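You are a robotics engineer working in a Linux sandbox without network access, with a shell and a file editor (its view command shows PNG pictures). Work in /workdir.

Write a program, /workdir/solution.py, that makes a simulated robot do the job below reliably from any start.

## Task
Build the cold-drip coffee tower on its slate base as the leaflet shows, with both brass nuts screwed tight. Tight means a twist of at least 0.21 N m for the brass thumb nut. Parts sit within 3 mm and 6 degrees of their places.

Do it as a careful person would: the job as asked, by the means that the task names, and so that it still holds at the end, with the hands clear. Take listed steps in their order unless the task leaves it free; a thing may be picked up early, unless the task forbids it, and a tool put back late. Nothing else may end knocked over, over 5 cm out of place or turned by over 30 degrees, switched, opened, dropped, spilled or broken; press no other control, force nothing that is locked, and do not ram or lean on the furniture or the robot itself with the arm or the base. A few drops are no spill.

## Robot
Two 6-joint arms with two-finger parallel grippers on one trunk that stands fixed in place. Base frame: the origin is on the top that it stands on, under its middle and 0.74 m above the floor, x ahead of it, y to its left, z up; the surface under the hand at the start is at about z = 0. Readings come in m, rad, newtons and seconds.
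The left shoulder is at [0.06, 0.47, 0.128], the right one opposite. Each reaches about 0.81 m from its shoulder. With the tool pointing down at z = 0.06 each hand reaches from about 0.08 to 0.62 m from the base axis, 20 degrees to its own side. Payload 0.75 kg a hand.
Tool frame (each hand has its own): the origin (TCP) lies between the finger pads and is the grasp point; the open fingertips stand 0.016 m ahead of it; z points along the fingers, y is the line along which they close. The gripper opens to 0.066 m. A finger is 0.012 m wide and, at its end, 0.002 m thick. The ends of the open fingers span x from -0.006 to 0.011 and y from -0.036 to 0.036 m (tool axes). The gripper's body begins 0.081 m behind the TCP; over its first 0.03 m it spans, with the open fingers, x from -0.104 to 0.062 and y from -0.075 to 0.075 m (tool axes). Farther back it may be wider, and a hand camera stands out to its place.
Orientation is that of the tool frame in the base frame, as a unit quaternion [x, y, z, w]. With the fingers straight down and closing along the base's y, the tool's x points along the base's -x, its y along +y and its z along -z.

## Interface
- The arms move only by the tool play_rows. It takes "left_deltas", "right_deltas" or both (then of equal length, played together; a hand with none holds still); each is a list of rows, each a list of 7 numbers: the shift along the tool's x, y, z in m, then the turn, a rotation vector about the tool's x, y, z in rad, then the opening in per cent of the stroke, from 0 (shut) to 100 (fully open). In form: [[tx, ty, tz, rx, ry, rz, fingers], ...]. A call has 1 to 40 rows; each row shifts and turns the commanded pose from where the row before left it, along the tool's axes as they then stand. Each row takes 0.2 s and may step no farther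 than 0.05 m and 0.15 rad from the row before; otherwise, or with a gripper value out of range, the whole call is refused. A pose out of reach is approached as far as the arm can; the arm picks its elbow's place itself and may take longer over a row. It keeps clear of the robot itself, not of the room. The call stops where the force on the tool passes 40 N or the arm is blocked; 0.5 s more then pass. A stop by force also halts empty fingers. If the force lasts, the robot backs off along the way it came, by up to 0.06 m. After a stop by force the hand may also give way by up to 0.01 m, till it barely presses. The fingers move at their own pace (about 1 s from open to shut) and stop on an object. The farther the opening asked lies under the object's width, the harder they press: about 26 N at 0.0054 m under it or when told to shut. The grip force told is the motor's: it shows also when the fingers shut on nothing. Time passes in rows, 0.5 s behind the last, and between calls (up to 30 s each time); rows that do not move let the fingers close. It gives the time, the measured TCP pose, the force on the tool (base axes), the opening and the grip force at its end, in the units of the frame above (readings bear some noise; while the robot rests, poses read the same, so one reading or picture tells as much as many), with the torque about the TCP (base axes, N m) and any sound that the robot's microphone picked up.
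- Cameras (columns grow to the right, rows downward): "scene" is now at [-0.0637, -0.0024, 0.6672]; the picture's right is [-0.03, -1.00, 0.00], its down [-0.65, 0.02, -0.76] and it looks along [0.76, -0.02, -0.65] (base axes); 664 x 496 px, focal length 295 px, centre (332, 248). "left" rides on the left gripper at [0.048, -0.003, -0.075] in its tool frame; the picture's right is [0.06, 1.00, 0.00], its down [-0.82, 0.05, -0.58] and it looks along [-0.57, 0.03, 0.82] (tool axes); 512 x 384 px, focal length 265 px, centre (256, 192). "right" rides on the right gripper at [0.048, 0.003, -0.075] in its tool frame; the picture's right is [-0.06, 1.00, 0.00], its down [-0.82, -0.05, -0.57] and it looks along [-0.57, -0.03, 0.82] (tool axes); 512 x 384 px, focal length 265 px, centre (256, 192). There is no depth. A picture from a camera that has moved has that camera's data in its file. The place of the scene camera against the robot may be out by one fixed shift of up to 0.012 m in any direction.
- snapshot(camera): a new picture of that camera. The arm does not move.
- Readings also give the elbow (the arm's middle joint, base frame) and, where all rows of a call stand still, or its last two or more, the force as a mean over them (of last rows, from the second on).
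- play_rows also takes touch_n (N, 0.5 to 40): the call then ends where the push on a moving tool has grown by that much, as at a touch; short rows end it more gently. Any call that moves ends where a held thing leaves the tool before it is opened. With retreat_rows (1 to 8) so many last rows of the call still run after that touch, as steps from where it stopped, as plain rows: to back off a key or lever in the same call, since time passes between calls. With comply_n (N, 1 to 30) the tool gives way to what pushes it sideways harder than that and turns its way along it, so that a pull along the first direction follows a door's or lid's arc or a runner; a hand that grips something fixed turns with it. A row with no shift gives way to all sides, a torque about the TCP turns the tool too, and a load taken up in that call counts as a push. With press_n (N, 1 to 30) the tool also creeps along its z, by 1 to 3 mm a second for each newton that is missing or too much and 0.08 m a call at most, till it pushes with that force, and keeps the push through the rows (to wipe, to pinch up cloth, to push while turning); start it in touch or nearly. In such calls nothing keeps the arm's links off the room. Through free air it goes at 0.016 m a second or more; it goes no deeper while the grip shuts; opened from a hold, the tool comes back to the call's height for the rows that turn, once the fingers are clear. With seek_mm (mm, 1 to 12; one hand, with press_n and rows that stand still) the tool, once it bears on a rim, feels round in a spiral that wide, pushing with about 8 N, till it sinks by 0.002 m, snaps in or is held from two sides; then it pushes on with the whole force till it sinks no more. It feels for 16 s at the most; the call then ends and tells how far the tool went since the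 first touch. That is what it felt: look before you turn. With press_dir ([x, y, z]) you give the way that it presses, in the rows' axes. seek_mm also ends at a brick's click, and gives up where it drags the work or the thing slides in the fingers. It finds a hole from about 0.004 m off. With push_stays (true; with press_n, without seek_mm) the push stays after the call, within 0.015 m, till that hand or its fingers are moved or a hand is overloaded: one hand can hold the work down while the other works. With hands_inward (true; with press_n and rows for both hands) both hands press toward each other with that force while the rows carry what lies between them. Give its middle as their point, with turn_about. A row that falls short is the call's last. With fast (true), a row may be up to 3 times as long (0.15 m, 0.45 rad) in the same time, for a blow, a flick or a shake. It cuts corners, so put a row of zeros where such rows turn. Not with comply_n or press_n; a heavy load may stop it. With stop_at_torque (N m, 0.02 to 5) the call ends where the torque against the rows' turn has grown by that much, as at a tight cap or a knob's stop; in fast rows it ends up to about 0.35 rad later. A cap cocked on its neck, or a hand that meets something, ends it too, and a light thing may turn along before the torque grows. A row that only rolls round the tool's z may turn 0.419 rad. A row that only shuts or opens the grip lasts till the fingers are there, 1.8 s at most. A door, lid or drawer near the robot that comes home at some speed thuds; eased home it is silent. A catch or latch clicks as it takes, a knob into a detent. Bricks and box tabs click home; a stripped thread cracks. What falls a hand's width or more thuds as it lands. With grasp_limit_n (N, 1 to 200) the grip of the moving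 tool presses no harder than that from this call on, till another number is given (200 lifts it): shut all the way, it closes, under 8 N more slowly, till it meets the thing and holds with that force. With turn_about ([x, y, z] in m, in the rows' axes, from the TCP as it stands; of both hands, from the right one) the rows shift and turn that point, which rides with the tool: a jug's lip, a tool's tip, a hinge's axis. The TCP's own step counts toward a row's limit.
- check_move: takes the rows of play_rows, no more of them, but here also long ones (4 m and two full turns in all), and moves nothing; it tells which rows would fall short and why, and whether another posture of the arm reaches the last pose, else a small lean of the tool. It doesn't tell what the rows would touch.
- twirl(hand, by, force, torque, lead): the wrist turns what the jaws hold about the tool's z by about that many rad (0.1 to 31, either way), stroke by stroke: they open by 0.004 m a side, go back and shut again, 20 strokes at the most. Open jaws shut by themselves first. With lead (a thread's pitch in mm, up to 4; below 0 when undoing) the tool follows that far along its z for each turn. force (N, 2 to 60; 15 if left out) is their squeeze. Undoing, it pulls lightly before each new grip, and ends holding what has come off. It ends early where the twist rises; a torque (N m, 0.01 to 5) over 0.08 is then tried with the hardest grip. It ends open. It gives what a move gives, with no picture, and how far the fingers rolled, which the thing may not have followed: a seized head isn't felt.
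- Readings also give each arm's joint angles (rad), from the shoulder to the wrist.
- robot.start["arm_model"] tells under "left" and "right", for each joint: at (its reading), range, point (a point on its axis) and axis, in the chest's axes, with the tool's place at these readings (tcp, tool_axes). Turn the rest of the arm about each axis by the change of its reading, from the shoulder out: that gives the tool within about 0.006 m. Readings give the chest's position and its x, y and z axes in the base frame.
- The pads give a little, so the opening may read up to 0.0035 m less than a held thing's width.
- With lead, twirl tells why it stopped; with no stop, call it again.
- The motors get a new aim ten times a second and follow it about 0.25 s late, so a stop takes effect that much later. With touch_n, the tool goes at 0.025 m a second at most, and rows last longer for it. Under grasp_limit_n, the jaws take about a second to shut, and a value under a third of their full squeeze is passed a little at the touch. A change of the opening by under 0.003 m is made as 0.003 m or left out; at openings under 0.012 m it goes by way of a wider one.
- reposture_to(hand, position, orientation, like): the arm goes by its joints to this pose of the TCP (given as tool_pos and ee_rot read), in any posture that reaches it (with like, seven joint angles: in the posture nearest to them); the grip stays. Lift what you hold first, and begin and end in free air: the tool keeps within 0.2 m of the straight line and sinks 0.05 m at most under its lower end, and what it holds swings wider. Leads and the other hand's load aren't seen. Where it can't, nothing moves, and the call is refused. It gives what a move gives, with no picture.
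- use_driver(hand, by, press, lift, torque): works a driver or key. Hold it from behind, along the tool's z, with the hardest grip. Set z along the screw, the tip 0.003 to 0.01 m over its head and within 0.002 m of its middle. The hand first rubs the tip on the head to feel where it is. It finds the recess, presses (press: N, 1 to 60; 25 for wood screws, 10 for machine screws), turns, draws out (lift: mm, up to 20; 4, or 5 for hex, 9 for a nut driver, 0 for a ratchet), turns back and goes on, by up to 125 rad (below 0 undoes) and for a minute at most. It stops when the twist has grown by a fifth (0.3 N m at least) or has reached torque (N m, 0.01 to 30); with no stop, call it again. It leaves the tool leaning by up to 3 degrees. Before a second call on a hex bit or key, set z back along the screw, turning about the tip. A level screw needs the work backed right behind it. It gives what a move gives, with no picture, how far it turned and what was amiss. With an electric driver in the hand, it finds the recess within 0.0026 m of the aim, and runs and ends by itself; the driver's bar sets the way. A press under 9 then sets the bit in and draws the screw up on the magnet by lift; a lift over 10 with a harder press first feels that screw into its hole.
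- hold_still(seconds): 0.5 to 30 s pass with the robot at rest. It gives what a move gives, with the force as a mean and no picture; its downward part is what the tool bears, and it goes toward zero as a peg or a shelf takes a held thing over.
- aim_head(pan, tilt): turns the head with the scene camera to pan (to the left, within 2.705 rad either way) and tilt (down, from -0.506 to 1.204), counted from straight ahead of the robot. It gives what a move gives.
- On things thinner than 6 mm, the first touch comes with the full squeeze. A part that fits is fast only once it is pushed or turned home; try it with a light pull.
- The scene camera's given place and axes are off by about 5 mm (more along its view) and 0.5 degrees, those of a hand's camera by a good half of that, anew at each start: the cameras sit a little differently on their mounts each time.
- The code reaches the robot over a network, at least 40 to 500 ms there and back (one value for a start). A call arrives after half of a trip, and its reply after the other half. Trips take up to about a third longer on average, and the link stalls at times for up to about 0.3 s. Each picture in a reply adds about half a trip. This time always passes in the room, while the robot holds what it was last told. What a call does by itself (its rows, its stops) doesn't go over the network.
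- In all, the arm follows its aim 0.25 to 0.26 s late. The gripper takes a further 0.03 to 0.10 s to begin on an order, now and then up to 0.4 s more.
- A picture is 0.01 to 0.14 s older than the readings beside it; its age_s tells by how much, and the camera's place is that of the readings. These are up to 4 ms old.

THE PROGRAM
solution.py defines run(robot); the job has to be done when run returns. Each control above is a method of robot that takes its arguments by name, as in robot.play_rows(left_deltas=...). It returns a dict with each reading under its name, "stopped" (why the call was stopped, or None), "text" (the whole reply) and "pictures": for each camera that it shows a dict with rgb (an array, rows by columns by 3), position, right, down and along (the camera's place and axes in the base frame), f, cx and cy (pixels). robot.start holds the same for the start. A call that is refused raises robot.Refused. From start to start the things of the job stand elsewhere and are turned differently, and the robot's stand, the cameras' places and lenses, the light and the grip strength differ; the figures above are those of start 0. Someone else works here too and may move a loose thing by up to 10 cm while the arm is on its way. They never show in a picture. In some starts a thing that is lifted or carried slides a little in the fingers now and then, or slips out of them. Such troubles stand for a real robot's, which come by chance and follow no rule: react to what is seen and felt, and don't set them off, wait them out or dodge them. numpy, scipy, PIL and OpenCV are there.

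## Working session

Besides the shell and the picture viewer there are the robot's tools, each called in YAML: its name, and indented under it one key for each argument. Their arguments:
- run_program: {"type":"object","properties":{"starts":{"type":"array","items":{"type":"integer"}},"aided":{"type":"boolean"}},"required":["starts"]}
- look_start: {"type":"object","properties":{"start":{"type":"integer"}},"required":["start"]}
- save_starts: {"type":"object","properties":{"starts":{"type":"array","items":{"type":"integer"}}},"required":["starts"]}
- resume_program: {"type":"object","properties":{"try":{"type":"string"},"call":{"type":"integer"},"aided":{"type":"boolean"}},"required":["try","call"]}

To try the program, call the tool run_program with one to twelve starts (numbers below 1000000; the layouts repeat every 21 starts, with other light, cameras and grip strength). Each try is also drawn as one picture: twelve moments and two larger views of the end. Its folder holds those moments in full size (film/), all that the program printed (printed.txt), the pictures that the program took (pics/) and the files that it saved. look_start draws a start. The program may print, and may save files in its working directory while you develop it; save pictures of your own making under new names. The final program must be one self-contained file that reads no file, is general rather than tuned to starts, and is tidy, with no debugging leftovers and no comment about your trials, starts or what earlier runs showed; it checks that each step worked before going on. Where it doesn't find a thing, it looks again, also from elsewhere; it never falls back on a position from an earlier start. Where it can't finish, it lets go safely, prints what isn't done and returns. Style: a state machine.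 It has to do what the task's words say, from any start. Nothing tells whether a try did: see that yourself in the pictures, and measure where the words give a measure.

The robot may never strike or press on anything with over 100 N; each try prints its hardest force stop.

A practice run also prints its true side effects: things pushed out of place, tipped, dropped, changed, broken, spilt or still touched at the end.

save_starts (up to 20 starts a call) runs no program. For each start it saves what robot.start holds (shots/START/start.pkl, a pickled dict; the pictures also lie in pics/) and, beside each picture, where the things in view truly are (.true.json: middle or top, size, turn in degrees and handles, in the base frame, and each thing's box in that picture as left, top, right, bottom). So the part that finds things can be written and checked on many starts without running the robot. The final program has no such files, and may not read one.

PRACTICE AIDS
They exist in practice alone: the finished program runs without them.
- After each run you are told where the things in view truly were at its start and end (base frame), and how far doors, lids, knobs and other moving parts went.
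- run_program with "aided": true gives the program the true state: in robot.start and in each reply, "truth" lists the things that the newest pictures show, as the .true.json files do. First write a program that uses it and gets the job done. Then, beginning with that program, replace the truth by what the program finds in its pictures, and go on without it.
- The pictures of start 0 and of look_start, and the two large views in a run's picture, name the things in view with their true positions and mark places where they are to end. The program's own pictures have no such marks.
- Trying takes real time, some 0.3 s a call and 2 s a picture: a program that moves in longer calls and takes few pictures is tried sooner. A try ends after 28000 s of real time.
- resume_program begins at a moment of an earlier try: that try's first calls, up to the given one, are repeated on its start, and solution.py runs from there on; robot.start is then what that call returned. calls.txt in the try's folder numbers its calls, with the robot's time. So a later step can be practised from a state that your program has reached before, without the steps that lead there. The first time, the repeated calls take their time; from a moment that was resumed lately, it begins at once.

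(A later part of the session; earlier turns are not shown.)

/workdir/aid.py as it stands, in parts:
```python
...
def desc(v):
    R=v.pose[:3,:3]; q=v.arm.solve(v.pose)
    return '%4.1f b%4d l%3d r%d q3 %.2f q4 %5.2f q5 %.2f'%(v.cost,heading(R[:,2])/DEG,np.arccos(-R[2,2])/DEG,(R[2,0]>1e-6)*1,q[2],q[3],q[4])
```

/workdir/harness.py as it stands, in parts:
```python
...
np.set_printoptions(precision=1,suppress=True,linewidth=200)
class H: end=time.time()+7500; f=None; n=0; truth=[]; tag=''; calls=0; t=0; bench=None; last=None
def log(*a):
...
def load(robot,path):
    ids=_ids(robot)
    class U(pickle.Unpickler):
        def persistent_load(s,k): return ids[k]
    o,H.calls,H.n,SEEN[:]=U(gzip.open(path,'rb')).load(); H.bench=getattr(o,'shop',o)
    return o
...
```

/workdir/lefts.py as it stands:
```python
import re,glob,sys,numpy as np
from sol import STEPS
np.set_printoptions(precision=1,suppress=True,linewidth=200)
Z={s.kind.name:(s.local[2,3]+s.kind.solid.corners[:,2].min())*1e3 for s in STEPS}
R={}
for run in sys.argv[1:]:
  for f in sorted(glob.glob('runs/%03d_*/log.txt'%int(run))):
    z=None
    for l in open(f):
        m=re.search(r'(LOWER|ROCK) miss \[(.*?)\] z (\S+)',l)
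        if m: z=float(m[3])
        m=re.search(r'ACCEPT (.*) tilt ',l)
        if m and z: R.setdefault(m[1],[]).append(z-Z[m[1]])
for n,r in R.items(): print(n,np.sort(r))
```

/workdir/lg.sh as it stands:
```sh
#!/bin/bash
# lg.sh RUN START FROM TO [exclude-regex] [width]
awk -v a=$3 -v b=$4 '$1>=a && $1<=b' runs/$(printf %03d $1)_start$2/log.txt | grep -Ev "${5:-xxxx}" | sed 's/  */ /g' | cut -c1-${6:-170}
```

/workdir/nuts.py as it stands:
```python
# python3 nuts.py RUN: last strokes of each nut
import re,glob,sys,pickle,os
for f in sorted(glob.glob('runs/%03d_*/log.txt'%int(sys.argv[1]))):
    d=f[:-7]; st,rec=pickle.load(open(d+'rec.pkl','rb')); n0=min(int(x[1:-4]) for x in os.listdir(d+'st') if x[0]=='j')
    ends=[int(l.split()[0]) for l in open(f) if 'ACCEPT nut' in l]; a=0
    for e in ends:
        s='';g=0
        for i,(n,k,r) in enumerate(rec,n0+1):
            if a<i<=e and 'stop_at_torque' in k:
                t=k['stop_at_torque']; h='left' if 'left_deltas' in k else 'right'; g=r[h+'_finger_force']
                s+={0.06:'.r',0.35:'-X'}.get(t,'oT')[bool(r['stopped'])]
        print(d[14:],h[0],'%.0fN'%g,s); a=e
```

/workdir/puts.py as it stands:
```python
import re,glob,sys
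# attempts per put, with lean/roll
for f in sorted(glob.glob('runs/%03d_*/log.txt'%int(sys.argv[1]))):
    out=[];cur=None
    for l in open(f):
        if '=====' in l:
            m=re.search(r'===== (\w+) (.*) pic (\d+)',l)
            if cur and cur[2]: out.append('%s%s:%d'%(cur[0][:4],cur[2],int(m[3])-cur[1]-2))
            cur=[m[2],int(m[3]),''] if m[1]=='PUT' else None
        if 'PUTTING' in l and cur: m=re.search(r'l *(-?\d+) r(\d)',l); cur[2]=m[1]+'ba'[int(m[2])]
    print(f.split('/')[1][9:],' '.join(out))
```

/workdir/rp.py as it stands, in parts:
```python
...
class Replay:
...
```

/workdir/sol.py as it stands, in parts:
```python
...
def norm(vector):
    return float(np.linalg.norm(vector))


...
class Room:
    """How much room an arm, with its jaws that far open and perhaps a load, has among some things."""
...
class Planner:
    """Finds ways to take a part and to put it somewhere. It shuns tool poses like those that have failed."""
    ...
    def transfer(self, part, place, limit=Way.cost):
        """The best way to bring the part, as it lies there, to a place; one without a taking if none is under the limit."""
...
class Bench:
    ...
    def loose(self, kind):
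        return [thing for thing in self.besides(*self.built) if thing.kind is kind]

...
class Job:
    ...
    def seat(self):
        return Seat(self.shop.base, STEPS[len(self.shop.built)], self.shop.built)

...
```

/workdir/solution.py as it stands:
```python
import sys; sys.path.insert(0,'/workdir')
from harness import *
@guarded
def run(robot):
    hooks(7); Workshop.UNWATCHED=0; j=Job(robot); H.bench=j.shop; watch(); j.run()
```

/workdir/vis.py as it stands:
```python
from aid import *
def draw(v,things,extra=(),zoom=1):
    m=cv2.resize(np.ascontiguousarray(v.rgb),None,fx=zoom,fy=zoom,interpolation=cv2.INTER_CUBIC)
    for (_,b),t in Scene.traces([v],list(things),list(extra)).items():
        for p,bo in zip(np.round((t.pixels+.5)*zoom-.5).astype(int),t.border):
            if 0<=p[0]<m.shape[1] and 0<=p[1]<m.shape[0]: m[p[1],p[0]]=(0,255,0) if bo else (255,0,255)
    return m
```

```bash
cd /workdir && sed -i 's/time.time()+7500/time.time()+8500/' harness.py && cp full.py solution.py && cat solution.py
```

```text
import sys; sys.path.insert(0,'/workdir')
from harness import *
@guarded
def run(robot):
    hooks(7); j=Job(robot); H.bench=j.shop; watch(); j.run()
```

run_program:
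  starts: [32,54,34,36,37,38,40,30,42,49]
  aided: true

```text
start 32: the program ran to its end; ended at 3082 s after 1006 calls; force stops 0; side effects: none; picture: runs/035_start32/film.png
truly, at the start (base frame, m): slate tower base middle [0.556, 0.135, 0.013], turned 163.0 degrees; cherry post middle [0.558, -0.316, 0.026], turned 107.0 degrees; cherry post middle [0.543, -0.269, 0.026], turned 107.0 degrees; wide tower shelf middle [0.53, -0.199, 0.021], turned -163.0 degrees; narrow tower shelf middle [0.507, -0.123, 0.021], turned -163.0 degrees; amber glass carafe middle [0.341, 0.237, 0.038], turned 128.0 degrees; china funnel middle [0.48, 0.29, 0.024], turned 100.0 degrees; glass brewing beaker middle [0.287, 0.335, 0.027], turned -79.0 degrees; steel coffee sieve middle [0.463, 0.386, 0.029], turned 100.0 degrees; drip spreader middle [0.564, 0.305, 0.022], turned 100.0 degrees; brass dripper middle [0.445, 0.483, 0.031], turned 100.0 degrees; blue water globe middle [0.326, 0.475, 0.042], turned 171.0 degrees; cherry globe stopper middle [0.529, 0.498, 0.022], turned 100.0 degrees; brass thumb nut middle [0.601, 0.454, 0.014], turned -81.0 degrees; brass thumb nut middle [0.396, 0.464, 0.017], turned 46.0 degrees; coffee tower leaflet middle [0.195, 0.043, 0.133], turned 96.0 degrees
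truly, at the end (base frame, m): slate tower base middle [0.423, 0.011, 0.013], turned -174.0 degrees; cherry post middle [0.359, 0.005, 0.119], turned 4.0 degrees; wide tower shelf middle [0.423, 0.012, 0.132], turned -174.0 degrees; narrow tower shelf middle [0.423, 0.011, 0.211], turned -174.0 degrees; amber glass carafe middle [0.423, 0.012, 0.052], turned -168.0 degrees; china funnel middle [0.423, 0.013, 0.083], turned -37.0 degrees; glass brewing beaker middle [0.423, 0.011, 0.128], turned -8.0 degrees; steel coffee sieve middle [0.423, 0.012, 0.141], turned 119.0 degrees; drip spreader middle [0.423, 0.011, 0.166], turned 91.0 degrees; brass dripper middle [0.423, 0.012, 0.21], turned 91.0 degrees; blue water globe middle [0.423, 0.012, 0.254], turned -173.0 degrees; cherry globe stopper middle [0.422, 0.012, 0.295], turned 90.0 degrees; brass thumb nut middle [0.487, 0.018, 0.226], turned 156.0 degrees; brass thumb nut middle [0.359, 0.005, 0.226], turned 115.0 degrees; small red t-shirt middle [0.609, -0.602, 0.039], its own corners (two of the hem, then the upper outer ends) [[0.653, -0.588, 0.007], [0.612, -0.589, 0.005], [0.551, -0.539, 0.005], [0.647, -0.699, 0.005]], the middle of its top edge [0.559, -0.625, 0.011], 20% lying open
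60 HAUL: a straight move leaves the arm's reach
1006 The tower is built.

start 54: the program ran to its end; ended at 2831 s after 975 calls; force stops 0; side effects: none; picture: runs/035_start54/film.png
truly, at the start (base frame, m): slate tower base middle [0.501, 0.051, 0.013], turned -66.0 degrees; cherry post middle [0.45, -0.327, 0.026], turned 89.0 degrees; cherry post middle [0.452, -0.277, 0.026], turned 89.0 degrees; wide tower shelf middle [0.46, -0.207, 0.021], turned 179.0 degrees; narrow tower shelf middle [0.462, -0.127, 0.021], turned 179.0 degrees; amber glass carafe middle [0.4, 0.281, 0.04], turned -166.0 degrees; china funnel middle [0.516, 0.232, 0.024], turned 90.0 degrees; glass brewing beaker middle [0.242, 0.466, 0.023], turned -176.0 degrees; steel coffee sieve middle [0.656, 0.467, 0.024], turned -56.0 degrees; drip spreader middle [0.641, 0.037, 0.013], turned -179.0 degrees; brass dripper middle [0.504, 0.524, 0.022], turned 22.0 degrees; blue water globe middle [0.426, 0.428, 0.043], turned 90.0 degrees; cherry globe stopper middle [0.575, 0.462, 0.021], turned 170.0 degrees; brass thumb nut middle [0.58, 0.313, 0.017], turned 4.0 degrees; brass thumb nut middle [0.558, 0.358, 0.017], turned 93.0 degrees; coffee tower leaflet middle [0.196, 0.07, 0.133], turned 88.0 degrees
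truly, at the end (base frame, m): slate tower base middle [0.451, 0.064, 0.013], turned -92.0 degrees; cherry post middle [0.453, 0.129, 0.119], turned -3.0 degrees; cherry post middle [0.449, 0.0, 0.119], turned -4.0 degrees; wide tower shelf middle [0.451, 0.065, 0.132], turned -92.0 degrees; narrow tower shelf middle [0.451, 0.064, 0.211], turned -91.0 degrees; amber glass carafe middle [0.451, 0.064, 0.052], turned 132.0 degrees; china funnel middle [0.451, 0.064, 0.083], turned 85.0 degrees; glass brewing beaker middle [0.45, 0.064, 0.128], turned -51.0 degrees; steel coffee sieve middle [0.45, 0.064, 0.141], turned -84.0 degrees; drip spreader middle [0.449, 0.064, 0.166], turned -126.0 degrees; brass dripper middle [0.452, 0.064, 0.21], turned -119.0 degrees; blue water globe middle [0.451, 0.065, 0.254], turned 115.0 degrees; cherry globe stopper middle [0.452, 0.065, 0.294], turned 175.0 degrees; brass thumb nut middle [0.449, 0.0, 0.226], turned 18.0 degrees; brass thumb nut middle [0.453, 0.129, 0.226], turned 95.0 degrees; small red t-shirt middle [0.487, -0.669, 0.039], its own corners (two of the hem, then the upper outer ends) [[0.533, -0.663, 0.007], [0.492, -0.656, 0.005], [0.441, -0.597, 0.005], [0.508, -0.771, 0.005]], the middle of its top edge [0.434, -0.683, 0.011], 20% lying open
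271 TAKE: the beaker is not where it was
975 The tower is built.

start 34: the program ran to its end; ended at 3041 s after 1032 calls; force stops 0; side effects: none; picture: runs/035_start34/film.png
truly, at the start (base frame, m): slate tower base middle [0.575, 0.0, 0.013], turned 173.0 degrees; cherry post middle [0.55, -0.36, 0.026], turned 98.0 degrees; cherry post middle [0.543, -0.31, 0.026], turned 98.0 degrees; wide tower shelf middle [0.54, -0.24, 0.021], turned -172.0 degrees; narrow tower shelf middle [0.529, -0.161, 0.021], turned -172.0 degrees; amber glass carafe middle [0.426, 0.216, 0.04], turned -162.0 degrees; china funnel middle [0.527, 0.208, 0.024], turned 97.0 degrees; glass brewing beaker middle [0.426, 0.293, 0.032], turned 97.0 degrees; steel coffee sieve middle [0.515, 0.305, 0.029], turned 97.0 degrees; drip spreader middle [0.646, 0.234, 0.021], turned 89.0 degrees; brass dripper middle [0.502, 0.402, 0.031], turned 97.0 degrees; blue water globe middle [0.413, 0.391, 0.043], turned 97.0 degrees; cherry globe stopper middle [0.587, 0.413, 0.022], turned 97.0 degrees; brass thumb nut middle [0.649, 0.39, 0.009], turned 37.0 degrees; brass thumb nut middle [0.576, 0.326, 0.017], turned -43.0 degrees; coffee tower leaflet middle [0.239, -0.002, 0.133], turned 97.0 degrees
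truly, at the end (base frame, m): slate tower base middle [0.453, 0.006, 0.013], turned -171.0 degrees; cherry post middle [0.517, 0.016, 0.119], turned 8.0 degrees; cherry post middle [0.389, -0.004, 0.119], turned 7.0 degrees; wide tower shelf middle [0.453, 0.006, 0.132], turned -171.0 degrees; narrow tower shelf middle [0.453, 0.006, 0.212], turned -171.0 degrees; amber glass carafe middle [0.453, 0.006, 0.052], turned 178.0 degrees; china funnel middle [0.452, 0.007, 0.083], turned -11.0 degrees; glass brewing beaker middle [0.453, 0.006, 0.128], turned -61.0 degrees; steel coffee sieve middle [0.453, 0.006, 0.141], turned 113.0 degrees; drip spreader middle [0.452, 0.006, 0.166], turned 62.0 degrees; brass dripper middle [0.452, 0.006, 0.211], turned 103.0 degrees; blue water globe middle [0.453, 0.007, 0.255], turned 124.0 degrees; cherry globe stopper middle [0.452, 0.007, 0.295], turned 77.0 degrees; brass thumb nut middle [0.39, -0.004, 0.226], turned -39.0 degrees; brass thumb nut middle [0.517, 0.016, 0.226], turned -8.0 degrees; small red t-shirt middle [0.611, -0.69, 0.039], its own corners (two of the hem, then the upper outer ends) [[0.656, -0.678, 0.007], [0.614, -0.677, 0.005], [0.556, -0.624, 0.005], [0.644, -0.788, 0.005]], the middle of its top edge [0.56, -0.71, 0.011], 20% lying open
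186 TAKE: the post has slipped out of the hand
1032 The tower is built.

start 36: the program ran to its end; ended at 2573 s after 840 calls; force stops 0; side effects: none; picture: runs/035_start36/film.png
truly, at the start (base frame, m): slate tower base middle [0.456, 0.063, 0.013], turned -175.0 degrees; cherry post middle [0.604, -0.335, 0.026], turned 105.0 degrees; cherry post middle [0.591, -0.287, 0.026], turned 105.0 degrees; wide tower shelf middle [0.58, -0.217, 0.021], turned -165.0 degrees; narrow tower shelf middle [0.56, -0.14, 0.021], turned -165.0 degrees; amber glass carafe middle [0.303, 0.155, 0.034], turned 73.0 degrees; china funnel middle [0.4, 0.207, 0.023], turned -88.0 degrees; glass brewing beaker middle [0.257, 0.275, 0.023], turned 13.0 degrees; steel coffee sieve middle [0.435, 0.318, 0.029], turned 103.0 degrees; drip spreader middle [0.54, 0.242, 0.022], turned 103.0 degrees; brass dripper middle [0.413, 0.413, 0.031], turned 103.0 degrees; blue water globe middle [0.304, 0.449, 0.028], turned -167.0 degrees; cherry globe stopper middle [0.496, 0.432, 0.022], turned 103.0 degrees; brass thumb nut middle [0.515, 0.507, 0.009], turned 152.0 degrees; brass thumb nut middle [0.511, 0.366, 0.017], turned 103.0 degrees; coffee tower leaflet middle [0.182, -0.02, 0.133], turned 101.0 degrees
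truly, at the end (base frame, m): slate tower base middle [0.408, 0.023, 0.013], turned -163.0 degrees; cherry post middle [0.346, 0.004, 0.119], turned 15.0 degrees; wide tower shelf middle [0.407, 0.023, 0.132], turned -163.0 degrees; narrow tower shelf middle [0.407, 0.023, 0.211], turned -162.0 degrees; amber glass carafe middle [0.407, 0.023, 0.052], turned 142.0 degrees; china funnel middle [0.406, 0.024, 0.083], turned 157.0 degrees; glass brewing beaker middle [0.408, 0.023, 0.128], turned 78.0 degrees; steel coffee sieve middle [0.408, 0.022, 0.141], turned 126.0 degrees; drip spreader middle [0.408, 0.023, 0.166], turned 92.0 degrees; brass dripper middle [0.407, 0.023, 0.21], turned 120.0 degrees; blue water globe middle [0.407, 0.024, 0.254], turned 45.0 degrees; cherry globe stopper middle [0.406, 0.023, 0.295], turned 99.0 degrees; brass thumb nut middle [0.346, 0.004, 0.226], turned 108.0 degrees; brass thumb nut middle [0.469, 0.043, 0.226], turned 6.0 degrees; small red t-shirt middle [0.631, -0.662, 0.039], its own corners (two of the hem, then the upper outer ends) [[0.675, -0.646, 0.007], [0.633, -0.649, 0.005], [0.57, -0.602, 0.005], [0.674, -0.757, 0.005]], the middle of its top edge [0.582, -0.688, 0.011], 20% lying open
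840 The tower is built.

start 37: the program ran to its end; ended at 3327 s after 1015 calls; force stops 0; side effects: none; picture: runs/035_start37/film.png
truly, at the start (base frame, m): slate tower base middle [0.534, -0.029, 0.013], turned -150.0 degrees; cherry post middle [0.543, -0.393, 0.026], turned 90.0 degrees; cherry post middle [0.543, -0.343, 0.026], turned 90.0 degrees; wide tower shelf middle [0.55, -0.273, 0.021], turned 180.0 degrees; narrow tower shelf middle [0.551, -0.193, 0.021], turned 180.0 degrees; amber glass carafe middle [0.455, 0.117, 0.04], turned 30.0 degrees; china funnel middle [0.55, 0.157, 0.024], turned 93.0 degrees; glass brewing beaker middle [0.386, 0.244, 0.023], turned -95.0 degrees; steel coffee sieve middle [0.467, 0.426, 0.02], turned 148.0 degrees; drip spreader middle [0.686, 0.153, 0.017], turned -131.0 degrees; brass dripper middle [0.579, 0.308, 0.025], turned -30.0 degrees; blue water globe middle [0.481, 0.329, 0.042], turned 179.0 degrees; cherry globe stopper middle [0.625, 0.357, 0.022], turned 93.0 degrees; brass thumb nut middle [0.681, 0.3, 0.01], turned 63.0 degrees; brass thumb nut middle [0.628, 0.289, 0.017], turned 93.0 degrees; coffee tower leaflet middle [0.238, -0.051, 0.133], turned 87.0 degrees
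truly, at the end (base frame, m): slate tower base middle [0.508, -0.023, 0.013], turned -107.0 degrees; cherry post middle [0.489, -0.085, 0.119], turned -19.0 degrees; cherry post middle [0.527, 0.038, 0.119], turned -19.0 degrees; wide tower shelf middle [0.508, -0.023, 0.132], turned -107.0 degrees; narrow tower shelf middle [0.509, -0.023, 0.211], turned -107.0 degrees; amber glass carafe middle [0.508, -0.023, 0.052], turned 103.0 degrees; china funnel middle [0.507, -0.022, 0.083], turned 58.0 degrees; glass brewing beaker middle [0.508, -0.023, 0.128], turned -101.0 degrees; steel coffee sieve middle [0.507, -0.022, 0.141], turned 115.0 degrees; drip spreader middle [0.507, -0.022, 0.166], turned -141.0 degrees; brass dripper middle [0.509, -0.024, 0.21], turned -102.0 degrees; blue water globe middle [0.509, -0.023, 0.254], turned -144.0 degrees; cherry globe stopper middle [0.509, -0.023, 0.294], turned 93.0 degrees; brass thumb nut middle [0.527, 0.038, 0.226], turned -17.0 degrees; brass thumb nut middle [0.489, -0.085, 0.226], turned 6.0 degrees; small red t-shirt middle [0.568, -0.744, 0.039], its own corners (two of the hem, then the upper outer ends) [[0.614, -0.736, 0.007], [0.573, -0.731, 0.005], [0.519, -0.674, 0.005], [0.594, -0.845, 0.005]], the middle of its top edge [0.516, -0.761, 0.011], 20% lying open
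1015 The tower is built.

start 38: the program ran to its end; ended at 3100 s after 1080 calls; force stops 0; side effects: none; picture: runs/035_start38/film.png
truly, at the start (base frame, m): slate tower base middle [0.565, 0.029, 0.013], turned -23.0 degrees; cherry post middle [0.521, -0.408, 0.026], turned 89.0 degrees; cherry post middle [0.521, -0.358, 0.026], turned 89.0 degrees; wide tower shelf middle [0.529, -0.288, 0.021], turned 179.0 degrees; narrow tower shelf middle [0.53, -0.208, 0.021], turned 179.0 degrees; amber glass carafe middle [0.222, 0.427, 0.032], turned 146.0 degrees; china funnel middle [0.51, 0.191, 0.024], turned 90.0 degrees; glass brewing beaker middle [0.42, 0.29, 0.032], turned 90.0 degrees; steel coffee sieve middle [0.556, 0.463, 0.02], turned -89.0 degrees; drip spreader middle [0.645, 0.184, 0.017], turned -2.0 degrees; brass dripper middle [0.546, 0.341, 0.025], turned 31.0 degrees; blue water globe middle [0.42, 0.388, 0.043], turned 90.0 degrees; cherry globe stopper middle [0.595, 0.387, 0.022], turned 90.0 degrees; brass thumb nut middle [0.473, 0.459, 0.009], turned 78.0 degrees; brass thumb nut middle [0.595, 0.319, 0.017], turned 90.0 degrees; coffee tower leaflet middle [0.203, -0.096, 0.133], turned 84.0 degrees
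truly, at the end (base frame, m): slate tower base middle [0.449, -0.047, 0.013], turned -7.0 degrees; cherry post middle [0.385, -0.039, 0.119], turned -9.0 degrees; wide tower shelf middle [0.449, -0.047, 0.132], turned 173.0 degrees; narrow tower shelf middle [0.449, -0.047, 0.211], turned 174.0 degrees; amber glass carafe middle [0.449, -0.046, 0.052], turned -165.0 degrees; china funnel middle [0.449, -0.046, 0.083], turned -52.0 degrees; glass brewing beaker middle [0.449, -0.047, 0.128], turned -80.0 degrees; steel coffee sieve middle [0.449, -0.048, 0.141], turned -111.0 degrees; drip spreader middle [0.449, -0.048, 0.166], turned -49.0 degrees; brass dripper middle [0.449, -0.048, 0.21], turned 97.0 degrees; blue water globe middle [0.449, -0.047, 0.254], turned 125.0 degrees; cherry globe stopper middle [0.449, -0.047, 0.294], turned 93.0 degrees; brass thumb nut middle [0.514, -0.054, 0.226], turned 101.0 degrees; brass thumb nut middle [0.385, -0.039, 0.226], turned 8.0 degrees; small red t-shirt middle [0.475, -0.709, 0.039], its own corners (two of the hem, then the upper outer ends) [[0.521, -0.703, 0.007], [0.48, -0.697, 0.005], [0.429, -0.637, 0.005], [0.495, -0.811, 0.005]], the middle of its top edge [0.422, -0.723, 0.011], 20% lying open; wash tray middle [0.471, -0.715, 0.016], turned 90.0 degrees
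868 SCREW: the right arm fell short: stopped in row 20 (right hand): the held thing left the tool; the c
996 TAKE: the dripper is not where it was
1080 The tower is built.

start 40: the program ran to its end; ended at 2667 s after 924 calls; force stops 0; side effects: none; picture: runs/035_start40/film.png
truly, at the start (base frame, m): slate tower base middle [0.485, -0.042, 0.013], turned 161.0 degrees; cherry post middle [0.504, -0.423, 0.026], turned 108.0 degrees; cherry post middle [0.488, -0.375, 0.026], turned 108.0 degrees; wide tower shelf middle [0.473, -0.306, 0.021], turned -162.0 degrees; narrow tower shelf middle [0.448, -0.23, 0.021], turned -162.0 degrees; amber glass carafe middle [0.397, 0.122, 0.04], turned -77.0 degrees; china funnel middle [0.492, 0.149, 0.024], turned 92.0 degrees; glass brewing beaker middle [0.399, 0.244, 0.032], turned 92.0 degrees; steel coffee sieve middle [0.489, 0.247, 0.029], turned 92.0 degrees; drip spreader middle [0.609, 0.102, 0.018], turned -123.0 degrees; brass dripper middle [0.505, 0.313, 0.03], turned -80.0 degrees; blue water globe middle [0.396, 0.342, 0.043], turned 92.0 degrees; cherry globe stopper middle [0.571, 0.347, 0.022], turned 92.0 degrees; brass thumb nut middle [0.509, 0.418, 0.009], turned 34.0 degrees; brass thumb nut middle [0.573, 0.28, 0.017], turned 92.0 degrees; coffee tower leaflet middle [0.184, -0.022, 0.133], turned 92.0 degrees
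truly, at the end (base frame, m): slate tower base middle [0.43, -0.029, 0.013], turned -168.0 degrees; cherry post middle [0.366, -0.042, 0.119], turned 9.0 degrees; wide tower shelf middle [0.43, -0.028, 0.132], turned -169.0 degrees; narrow tower shelf middle [0.429, -0.029, 0.211], turned -168.0 degrees; amber glass carafe middle [0.429, -0.028, 0.052], turned -26.0 degrees; china funnel middle [0.428, -0.028, 0.083], turned -14.0 degrees; glass brewing beaker middle [0.429, -0.029, 0.128], turned -50.0 degrees; steel coffee sieve middle [0.429, -0.029, 0.141], turned 114.0 degrees; drip spreader middle [0.428, -0.03, 0.166], turned -158.0 degrees; brass dripper middle [0.43, -0.028, 0.21], turned -69.0 degrees; blue water globe middle [0.429, -0.028, 0.254], turned 119.0 degrees; cherry globe stopper middle [0.429, -0.028, 0.295], turned 71.0 degrees; brass thumb nut middle [0.493, -0.016, 0.226], turned 46.0 degrees; brass thumb nut middle [0.366, -0.042, 0.226], turned -31.0 degrees; small red t-shirt middle [0.49, -0.752, 0.039], its own corners (two of the hem, then the upper outer ends) [[0.536, -0.745, 0.007], [0.494, -0.74, 0.005], [0.442, -0.682, 0.005], [0.513, -0.853, 0.005]], the middle of its top edge [0.437, -0.768, 0.011], 20% lying open; wash tray middle [0.486, -0.759, 0.016], turned 92.0 degrees
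924 The tower is built.

start 30: the program ran to its end; ended at 2741 s after 893 calls; force stops 0; side effects: none; picture: runs/035_start30/film.png
truly, at the start (base frame, m): slate tower base middle [0.493, -0.021, 0.013], turned -162.0 degrees; cherry post middle [0.502, -0.411, 0.026], turned 86.0 degrees; cherry post middle [0.505, -0.361, 0.026], turned 86.0 degrees; wide tower shelf middle [0.516, -0.292, 0.021], turned 176.0 degrees; narrow tower shelf middle [0.521, -0.212, 0.021], turned 176.0 degrees; amber glass carafe middle [0.406, 0.165, 0.04], turned -115.0 degrees; china funnel middle [0.548, 0.191, 0.023], turned -175.0 degrees; glass brewing beaker middle [0.389, 0.286, 0.032], turned 97.0 degrees; steel coffee sieve middle [0.478, 0.297, 0.029], turned 97.0 degrees; drip spreader middle [0.628, 0.108, 0.013], turned 70.0 degrees; brass dripper middle [0.436, 0.43, 0.03], turned -88.0 degrees; blue water globe middle [0.377, 0.383, 0.043], turned 97.0 degrees; cherry globe stopper middle [0.512, 0.429, 0.021], turned -93.0 degrees; brass thumb nut middle [0.598, 0.239, 0.017], turned 21.0 degrees; brass thumb nut middle [0.443, 0.37, 0.017], turned 156.0 degrees; coffee tower leaflet middle [0.196, -0.018, 0.133], turned 95.0 degrees
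truly, at the end (base frame, m): slate tower base middle [0.437, -0.011, 0.013], turned -169.0 degrees; cherry post middle [0.373, -0.023, 0.119], turned 9.0 degrees; wide tower shelf middle [0.437, -0.01, 0.132], turned -169.0 degrees; narrow tower shelf middle [0.436, -0.01, 0.211], turned -168.0 degrees; amber glass carafe middle [0.436, -0.01, 0.052], turned -71.0 degrees; china funnel middle [0.436, -0.01, 0.083], turned 90.0 degrees; glass brewing beaker middle [0.436, -0.01, 0.128], turned 180.0 degrees; steel coffee sieve middle [0.436, -0.011, 0.141], turned 127.0 degrees; drip spreader middle [0.436, -0.011, 0.166], turned 59.0 degrees; brass dripper middle [0.437, -0.011, 0.21], turned -83.0 degrees; blue water globe middle [0.437, -0.011, 0.254], turned 119.0 degrees; cherry globe stopper middle [0.438, -0.011, 0.294], turned -80.0 degrees; brass thumb nut middle [0.5, 0.002, 0.226], turned 41.0 degrees; brass thumb nut middle [0.374, -0.023, 0.226], turned -106.0 degrees; small red t-shirt middle [0.564, -0.699, 0.039], its own corners (two of the hem, then the upper outer ends) [[0.609, -0.688, 0.007], [0.567, -0.686, 0.005], [0.51, -0.632, 0.005], [0.596, -0.798, 0.005]], the middle of its top edge [0.513, -0.719, 0.011], 20% lying open; wash tray middle [0.561, -0.705, 0.016], turned 97.0 degrees
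605 TAKE: the nut is not where it was
893 The tower is built.

start 42: the program ran to its end; ended at 3067 s after 1022 calls; force stops 0; side effects: none; picture: runs/035_start42/film.png
truly, at the start (base frame, m): slate tower base middle [0.469, -0.029, 0.013], turned 146.0 degrees; cherry post middle [0.479, -0.411, 0.026], turned 93.0 degrees; cherry post middle [0.477, -0.361, 0.026], turned 93.0 degrees; wide tower shelf middle [0.48, -0.291, 0.021], turned -177.0 degrees; narrow tower shelf middle [0.475, -0.211, 0.021], turned -177.0 degrees; amber glass carafe middle [0.41, 0.149, 0.04], turned 92.0 degrees; china funnel middle [0.5, 0.151, 0.024], turned 92.0 degrees; glass brewing beaker middle [0.407, 0.247, 0.032], turned 92.0 degrees; steel coffee sieve middle [0.497, 0.249, 0.029], turned 92.0 degrees; drip spreader middle [0.624, 0.136, 0.021], turned 25.0 degrees; brass dripper middle [0.494, 0.347, 0.031], turned 92.0 degrees; blue water globe middle [0.384, 0.379, 0.042], turned -147.0 degrees; cherry globe stopper middle [0.579, 0.35, 0.022], turned 92.0 degrees; brass thumb nut middle [0.583, 0.222, 0.017], turned 92.0 degrees; brass thumb nut middle [0.581, 0.282, 0.017], turned 92.0 degrees; coffee tower leaflet middle [0.197, -0.036, 0.133], turned 86.0 degrees
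truly, at the end (base frame, m): slate tower base middle [0.421, -0.06, 0.013], turned 169.0 degrees; cherry post middle [0.358, -0.048, 0.119], turned -12.0 degrees; wide tower shelf middle [0.421, -0.059, 0.132], turned 169.0 degrees; narrow tower shelf middle [0.421, -0.06, 0.211], turned 170.0 degrees; amber glass carafe middle [0.422, -0.059, 0.052], turned 87.0 degrees; china funnel middle [0.421, -0.06, 0.083], turned -16.0 degrees; glass brewing beaker middle [0.421, -0.059, 0.128], turned -80.0 degrees; steel coffee sieve middle [0.421, -0.059, 0.141], turned 102.0 degrees; drip spreader middle [0.421, -0.058, 0.166], turned 0.0 degrees; brass dripper middle [0.42, -0.059, 0.21], turned 97.0 degrees; blue water globe middle [0.42, -0.059, 0.254], turned -114.0 degrees; cherry globe stopper middle [0.42, -0.059, 0.294], turned 78.0 degrees; brass thumb nut middle [0.358, -0.048, 0.226], turned 11.0 degrees; brass thumb nut middle [0.485, -0.072, 0.226], turned 109.0 degrees; small red t-shirt middle [0.494, -0.75, 0.039], its own corners (two of the hem, then the upper outer ends) [[0.54, -0.743, 0.007], [0.499, -0.737, 0.005], [0.446, -0.679, 0.005], [0.517, -0.851, 0.005]], the middle of its top edge [0.441, -0.765, 0.011], 20% lying open; wash tray middle [0.491, -0.756, 0.016], turned 92.0 degrees
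802 SCREW: the right arm fell short: stopped in row 10 (right hand): the held thing left the tool; the c
1022 The tower is built.

start 49: the program ran to its end; ended at 2443 s after 873 calls; force stops 0; side effects: none; picture: runs/035_start49/film.png
truly, at the start (base frame, m): slate tower base middle [0.503, -0.029, 0.013], turned -16.0 degrees; cherry post middle [0.505, -0.408, 0.026], turned 93.0 degrees; cherry post middle [0.502, -0.358, 0.026], turned 93.0 degrees; wide tower shelf middle [0.505, -0.288, 0.021], turned -177.0 degrees; narrow tower shelf middle [0.501, -0.208, 0.021], turned -177.0 degrees; amber glass carafe middle [0.401, 0.127, 0.04], turned -24.0 degrees; china funnel middle [0.659, -0.001, 0.015], turned 85.0 degrees; glass brewing beaker middle [0.44, 0.259, 0.032], turned 90.0 degrees; steel coffee sieve middle [0.53, 0.26, 0.029], turned 90.0 degrees; drip spreader middle [0.616, 0.162, 0.022], turned 90.0 degrees; brass dripper middle [0.547, 0.432, 0.013], turned 162.0 degrees; blue water globe middle [0.449, 0.387, 0.042], turned 42.0 degrees; cherry globe stopper middle [0.614, 0.358, 0.022], turned 90.0 degrees; brass thumb nut middle [0.673, 0.273, 0.009], turned -153.0 degrees; brass thumb nut middle [0.601, 0.306, 0.017], turned 81.0 degrees; coffee tower leaflet middle [0.223, 0.055, 0.133], turned 86.0 degrees
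truly, at the end (base frame, m): slate tower base middle [0.45, -0.044, 0.013], turned -6.0 degrees; cherry post middle [0.515, -0.051, 0.119], turned -7.0 degrees; cherry post middle [0.386, -0.038, 0.119], turned -8.0 degrees; wide tower shelf middle [0.45, -0.044, 0.132], turned 174.0 degrees; narrow tower shelf middle [0.45, -0.044, 0.211], turned 175.0 degrees; amber glass carafe middle [0.45, -0.044, 0.052], turned -51.0 degrees; china funnel middle [0.45, -0.043, 0.083], turned 19.0 degrees; glass brewing beaker middle [0.45, -0.044, 0.128], turned -68.0 degrees; steel coffee sieve middle [0.45, -0.044, 0.141], turned -51.0 degrees; drip spreader middle [0.45, -0.044, 0.166], turned 80.0 degrees; brass dripper middle [0.45, -0.045, 0.21], turned 45.0 degrees; blue water globe middle [0.45, -0.044, 0.254], turned 77.0 degrees; cherry globe stopper middle [0.45, -0.044, 0.294], turned 80.0 degrees; brass thumb nut middle [0.386, -0.038, 0.226], turned 122.0 degrees; brass thumb nut middle [0.514, -0.051, 0.226], turned 102.0 degrees; small red t-shirt middle [0.505, -0.739, 0.039], its own corners (two of the hem, then the upper outer ends) [[0.551, -0.733, 0.007], [0.51, -0.727, 0.005], [0.459, -0.667, 0.005], [0.526, -0.841, 0.005]], the middle of its top edge [0.452, -0.753, 0.011], 20% lying open
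158 TAKE: a straight move leaves the arm's reach
873 The tower is built.
```

```bash
cd /workdir && export OMP_NUM_THREADS=1; python3 puts.py 35; python3 nuts.py 35; python3 lefts.py 35; grep -h '  ! ' runs/035_*/log.txt | sed 's/^ *[0-9]* *//; s/[0-9.]\+/N/g' | cut -c1-150 | sort | uniq -c | sort -rn; grep -H 'TRUTH MOVED \(coffee\|.*board\|wash\|small\)' runs/035*/log.txt | cut -c1-170; grep -c ROCK runs/035*/log.txt | tr '\n' ' '
```

```text
30 post75a:1 post75a:1 cara41a:1 funn59b:1 wide35b:1 beak43a:1 siev42a:1 spre33a:1 narr44b:1 nut50a:1 nut31b:1 drip51a:1 glob50a:1 stop41a:1
32 post65a:1 post74a:1 cara50a:1 funn61b:1 wide36b:1 beak62a:1 siev42a:1 spre32a:1 narr44b:1 nut89b:1 nut24a:1 drip38a:1 glob51a:1 stop41a:1
34 post66a:1 post75a:1 cara49a:1 funn56b:1 wide35b:1 beak50a:1 siev42a:1 spre32a:1 narr34b:1 nut39a:1 nut27b:1 drip51a:1 glob50a:1 stop50a:1
36 post74a:1 post65a:1 cara49a:1 funn55b:1 wide35b:1 beak43a:1 siev41a:1 spre33a:1 narr35a:1 nut33a:1 nut30a:1 drip40a:1 glob59a:1 stop40a:1
37 post65a:1 post65a:1 cara50b:1 funn56b:1 wide35b:1 beak49a:1 siev49a:1 spre56a:1 narr44b:1 nut40b:1 nut24a:1 nut36a:1 drip14a:1 drip62a:1 glob50a:1 stop62b:1
38 post65a:1 post74a:1 cara56a:1 funn64b:1 wide44b:1 beak50a:1 siev50a:1 spre49a:1 narr44b:1 nut49b:1 nut30b:1 drip15a:1 drip75b:1 glob50a:1 stop48a:1
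40 post75a:1 post74a:1 cara41a:1 funn57b:1 wide31b:1 beak50a:1 siev42a:1 spre55a:1 narr23a:1 nut37a:1 nut30a:1 drip51a:1 glob50a:1 stop49a:1
42 post65a:1 post74a:1 cara49a:1 funn56b:1 wide40b:3 beak50a:1 siev50a:1 spre32a:1 narr44b:1 nut49a:1 nut33a:1 drip51a:1 glob51a:1 stop48a:1
49 post66a:1 post75a:1 cara57a:1 funn56b:1 wide44b:1 beak50a:1 siev56a:1 spre32a:1 narr44b:1 nut54b:1 nut27b:1 drip49a:1 glob50a:1 stop48a:1
54 post65a:1 post65a:1 cara41a:1 funn56b:1 wide44b:3 beak49a:1 siev49a:1 spre50b:1 narr44b:1 nut31a:1 nut30a:1 drip45a:1 drip61a:1 glob42a:1 stop40a:1
30/ r 33N .........................roT-orT-oorT-oo
30/ r 33N ...............roT-T-roT-orT-oTX
32/ l 29N ......................rooorooT-rooT-rooorT-oT-
32/ l 28N ................rooorT-TXorT-oT-
34/ l 32N ...........................rT-oorooT-roT-T-
34/ l 32N ..................roT-T-rT-T-T-rooo
36/ l 33N .....................roooroT-orT-T-o
36/ l 33N ...............roT-T-rT-T-T-rT-oT-
37/ l 25N ..........................rooorooorT-oT-rooT-
37/ r 25N .................rT-T-oroT-T-rooT-
38/ r 25N ..............................roooroT-oroooroT-orooo
38/ r 25N ................rooorroT-T-roT-orooT-
40/ r 33N .........................roT-orT-T-T-rT-T-o
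40/ r 33N ...............rooTXrT-oTXrT-oT-
42/ r 26N ...................roT-T-roT-T-roT-T-
42/ r 26N ...............rooorooT-rrT-oorT-oorooorooorT-T-T-
49/ r 33N ......................rTXooroT-orT-oT-
49/ r 33N ...............rTXT-TXroT-T-roT-T-
54/ l 33N ...............roT-T-rT-T-T-rT-T-T-
54/ l 33N .......................roT-TXrT-TXTXrTXTXT-
post [-0.8 -0.7 -0.7 -0.6 -0.6 -0.5 -0.5 -0.4 -0.4 -0.3 -0.2 -0.2 -0.1 -0.1 -0.1  0.   0.   0.1  0.3  0.9]
carafe [-0.9 -0.8 -0.8 -0.5 -0.3 -0.2 -0.   0.7  1.1  1.4]
funnel [-1.   0.1  0.2  0.4  0.5  0.5  0.5  0.7  1.   1.4]
wide shelf [0.8 0.8 0.9 1.3 1.4 1.4 1.4 1.8 2.  2.6]
beaker [-1.  -0.7 -0.6 -0.6 -0.5 -0.4 -0.3 -0.2 -0.2  1.4]
sieve [-0.9 -0.7 -0.5 -0.5 -0.2 -0.1  0.   0.3  0.5  0.5]
spreader [-2.6 -1.2 -0.9 -0.6 -0.5 -0.4 -0.2  0.2  0.9  3.8]
narrow shelf [-0.9 -0.2  0.6  0.7  0.9  1.1  1.1  1.2  1.4  1.7]
nut [-1.  -0.1  0.   0.1  0.2  0.2  0.3  0.4  0.6  0.7  0.7  0.7  0.7  0.9  1.1  1.3  1.4  1.5  1.7  1.7]
dripper [-1.1 -0.6 -0.5 -0.2 -0.2  0.   0.   0.   0.6  0.7]
globe [0.2 0.4 0.5 0.7 0.7 0.7 0.8 0.9 1.  1. ]
stopper [0.  0.2 0.5 0.5 0.9 1.1 1.3 1.4 1.5 2.4]
     99 ! play_rows ['stopped in row N (right hand): the torque grew by the amount asked; the commanded pose is now the measured one']
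     82 ! play_rows ['stopped in row N (left hand): the torque grew by the amount asked; the commanded pose is now the measured one']
      3 ! play_rows ['stopped in row N (right hand): the held thing left the tool; the commanded pose is now the measured one']
      1 ! play_rows ['the left upper arm leant on something, up to N N']
runs/035_start49/log.txt: 178   TRUTH MOVED coffee tower leaflet ([0.223, 0.055, 0.133], 0) -> [0.219, 0.055, 0.133] 0
runs/035_start30/log.txt:3 runs/035_start32/log.txt:5 runs/035_start34/log.txt:2 runs/035_start36/log.txt:3 runs/035_start37/log.txt:3 runs/035_start38/log.txt:2 runs/035_start40/log.txt:9 runs/035_start42/log.txt:4 runs/035_start49/log.txt:1 runs/035_start54/log.txt:3 
```

```bash
cd /workdir && export OMP_NUM_THREADS=1; cat > nutz.py <<'E'
import re,glob,sys,pickle,os,numpy as np
for run in sys.argv[1:]:
  for f in sorted(glob.glob('runs/%03d_*/log.txt'%int(run))):
    d=f[:-7]; st,rec=pickle.load(open(d+'rec.pkl','rb')); L=open(f).readlines()
    ends=[int(l.split()[0]) for l in L if 'ACCEPT nut' in l]; begs=[int(l.split()[0]) for l in L if '===== SCREW' in l]; a=0
    def T(r): t=r.get('truth') or []; return t['things'] if isinstance(t,dict) else t
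    for e in ends:
        b=min(x for x in begs if x>a); s='';pos=None;y0=None
        for i,(n,k,r) in enumerate(rec,1):
            if not b<=i<=e: continue
            if 'stop_at_torque' in k:
                t=k['stop_at_torque']; h='left' if 'left_deltas' in k else 'right'; g=r[h+'_finger_force']
                s+={0.06:'.r',0.35:'-X'}.get(t,'oT')[bool(r['stopped'])]
            if n=='snapshot':
                N=[t for t in T(r) if 'nut' in t['name'] and t['centre'][2]>.2]
                if not N: continue
                t=max(N,key=lambda t:t['centre'][2]) if pos is None else min(N,key=lambda t:np.linalg.norm(np.subtract(t['centre'],pos)))
                pos=t['centre']; B=[x['yaw'] for x in T(r) if 'narrow' in x['name']]
                if y0 is None: y0=t['yaw']-B[0]; z0=t['foot_top_z'][0]
                s+='(%d)'%((y0-t['yaw']+B[0])%360)
        k=s.index('r'); k=s.rfind('(',0,k)
        print(d[6:8],d[14:16],h[0],'%.0fN'%g,z0,s[k:]); a=e
E
python3 nutz.py 34 35
```

```text
34 23 r 33N 0.224 (307)roTXT-(14)rT-T-o(25)roT-TX(28)
34 23 r 33N 0.224 (231)...r(354)oT-or(10)TXTXor(16)TXT-T-(21)
34 25 l 33N 0.224 (211)..ro(11)T-T-ro(12)TXorT-(14)T-o(22)
34 25 r 33N 0.224 (235)...r(355)T-T-T-r(15)T-oTXr(17)TXoT-(20)
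34 27 l 33N 0.224 (115)..ro(12)T-T-rT-(16)TXT-rT-(18)oT-(19)
34 27 r 33N 0.224 (283)...r(345)T-oT-r(13)T-T-TXr(19)T-T-TX(22)
34 28 r 23N 0.224 (112)..ro(5)ooro(11)T-T-ro(16)oT-(18)
34 28 r 23N 0.224 (235)...r(1)oT-or(8)(8)(8)rooo(10)rooo(11)rooT-(13)rT-oo(14)roT-T-(20)
34 29 r 24N 0.224 (303)rooT-(8)rT-T-o(10)roT-T-(12)
34 29 r 24N 0.224 (211)...r(5)oT-or(14)T-oT-r(18)oT-o(21)
34 43 l 25N 0.224 (110)..ro(7)oT-rT-(12)oorT-(14)oT-(17)
34 43 r 25N 0.224 (233)...r(354)oT-T-r(15)ooT-r(23)oT-o(26)
34 45 l 26N 0.224 (68)...r(1)ooT-r(8)ooor(10)ooor(11)oT-or(13)ooo(17)
34 45 r 25N 0.224 (306)rooo(7)roT-o(9)rT-T-o(11)
34 56 r 28N 0.224 (233).roT-(13)T-roo(15)orT-T-(24)TX(23)
34 56 r 30N 0.224 (234)...r(12)T-T-T-r(16)oT-T-r(18)T-T-T-(20)
34 60 r 33N 0.224 (112)..rT-(12)oorT-(14)oT-ro(17)oT-(18)
34 60 r 33N 0.224 (238)...r(356)oT-or(11)oT-TXr(13)T-TXT-(15)
35 30 r 33N 0.224 (206).roT-(10)orT-o(12)orT-o(21)o(22)
35 30 r 33N 0.224 (235)...r(353)oT-T-r(14)oT-or(17)T-oTX(20)
35 32 l 29N 0.224 (112)..ro(11)ooro(13)oT-ro(15)oT-ro(23)oorT-(26)oT-(29)
35 32 l 28N 0.224 (306)rooo(9)rT-TXo(11)rT-oT-(14)
35 34 l 32N 0.224 (65)...r(8)T-oor(11)ooT-r(14)oT-T-(15)
35 34 l 32N 0.224 (109)..ro(357)T-T-rT-(15)T-T-ro(19)oo(22)
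35 36 l 33N 0.224 (233).roo(7)oroT-(10)orT-T-(12)o(12)
35 36 l 33N 0.224 (213)...r(354)oT-T-r(10)T-T-T-r(13)T-oT-(16)
35 37 l 25N 0.224 (212)..ro(8)ooro(10)oorT-(11)oT-ro(13)oT-(14)
35 37 r 25N 0.224 (117).rT-T-(2)oroT-(12)T-roo(17)T-(18)
35 38 r 25N 0.224 (205)..ro(6)ooro(8)T-oro(10)ooro(12)T-oro(13)oo(14)
35 38 r 25N 0.224 (311)rooo(8)r(10)(10)(10)roT-T-(21)roT-o(25)rooT-(27)
35 40 r 33N 0.224 (209).roT-(11)orT-T-(14)T-rT-T-(16)o(16)
35 40 r 33N 0.224 (229)...r(345)ooTXr(9)T-oTXr(12)T-oT-(15)
35 42 r 26N 0.224 (20)...r(7)oT-T-r(10)oT-T-r(12)oT-T-(14)
35 42 r 26N 0.224 (239)...r(349)ooor(6)ooT-r(8)(8)(8)rT-oo(18)rT-oo(21)rooo(22)rooo(23)rT-T-T-(25)
35 49 r 33N 0.224 (115)..rTX(9)ooro(14)T-orT-(16)oT-(17)
35 49 r 33N 0.224 (237)...r(1)TXT-TXr(15)oT-T-r(18)oT-T-(20)
35 54 l 33N 0.224 (239)...r(0)oT-T-r(18)T-T-T-r(21)T-T-T-(26)
35 54 l 33N 0.224 (1)...r(356)oT-TXr(13)T-TXTXr(16)TXTXT-(25)
```

```bash
cd /workdir && export OMP_NUM_THREADS=1; ./lg.sh 35 49 150 178 "nudge|grasp|fit|audit" 150; cat > u6.py <<'E'
from rp import *
import os
for run,s,c in eval(sys.argv[1]):
  for r in (58,62,66):
    Room.ARM_RADII[3]=r*MM
    j=load(Replay(run,s),'runs/%03d_start%d/st/j%d.pkl'%(run,s,c)); j.shunned=[]
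    part=j.shop.loose(j.seat.kind)[0]
    for arms in ([j.shop.arms[0]],[j.shop.arms[1]]):
        w=Planner(arms,part,j.shop.things).transfer(part,j.seat); print(r,arms[0].side,'%.1f'%w.cost,w.taking and desc(w.taking))
E
ls runs/035_start49/st | grep j1 | tr '\n' ' '
```

```text
 151 grip 58.0 -> 58.0 force 0.2
 153 TRUTH MOVED amber glass carafe ([0.45, -0.044, 0.064], 0) -> [0.451, -0.045, 0.052] 0
 153 ===== PLAN carafe pic 41 t 475 cpu 165
 153 ACCEPT carafe tilt 0.3 err [-0.3 -0.9 -0.4] ttilt 0 miss [ 0.3 -0.9 -0.6] true miss [ 1. -1. -0.2]
 153 PRINT The carafe is in place.
 153 ===== PLAN funnel pic 41 t 475 cpu 165
 153 ===== TAKE funnel pic 41 t 475 cpu 166
 153 WAY funnel tilt 3.7 err [0.2 0. 0.7] ttilt 0 left 7.8 3.9 b -58 l 59 r0 q3 0.61 q4 -0.91 q5 0.53 Seat
 158 PRINT TAKE: a straight move leaves the arm's reach
 158 ===== RECOVER funnel pic 43 t 490 cpu 166
 159 grip 76.1 -> 66.1 force 0.0
 162 grip 43.8 -> 43.9 force 0.0
 162 ===== PLAN funnel pic 43 t 497 cpu 166
 162 ===== TAKE funnel pic 43 t 497 cpu 166
 162 WAY funnel tilt 0.2 err [ 1. -3. 0.5] ttilt 0 left 8.0 3.8 b -28 l 57 r0 q3 0.65 q4 0.38 q5 0.41 Seat
 168 ! play_rows ['the left upper arm leant on something, up to 5 N']
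 174 grip 0.0 -> 50.2 force 32.9
 176 ===== PUT funnel pic 46 t 528 cpu 167
 176 PUTTING 2.9 b -95 l 56 r0 q3 1.17 q4 -1.16 q5 0.89
 178 TRUTH MOVED coffee tower leaflet ([0.223, 0.055, 0.133], 0) -> [0.219, 0.055, 0.133] 0
j112.pkl j130.pkl j141.pkl j153.pkl j158.pkl j162.pkl j176.pkl j190.pkl 
```

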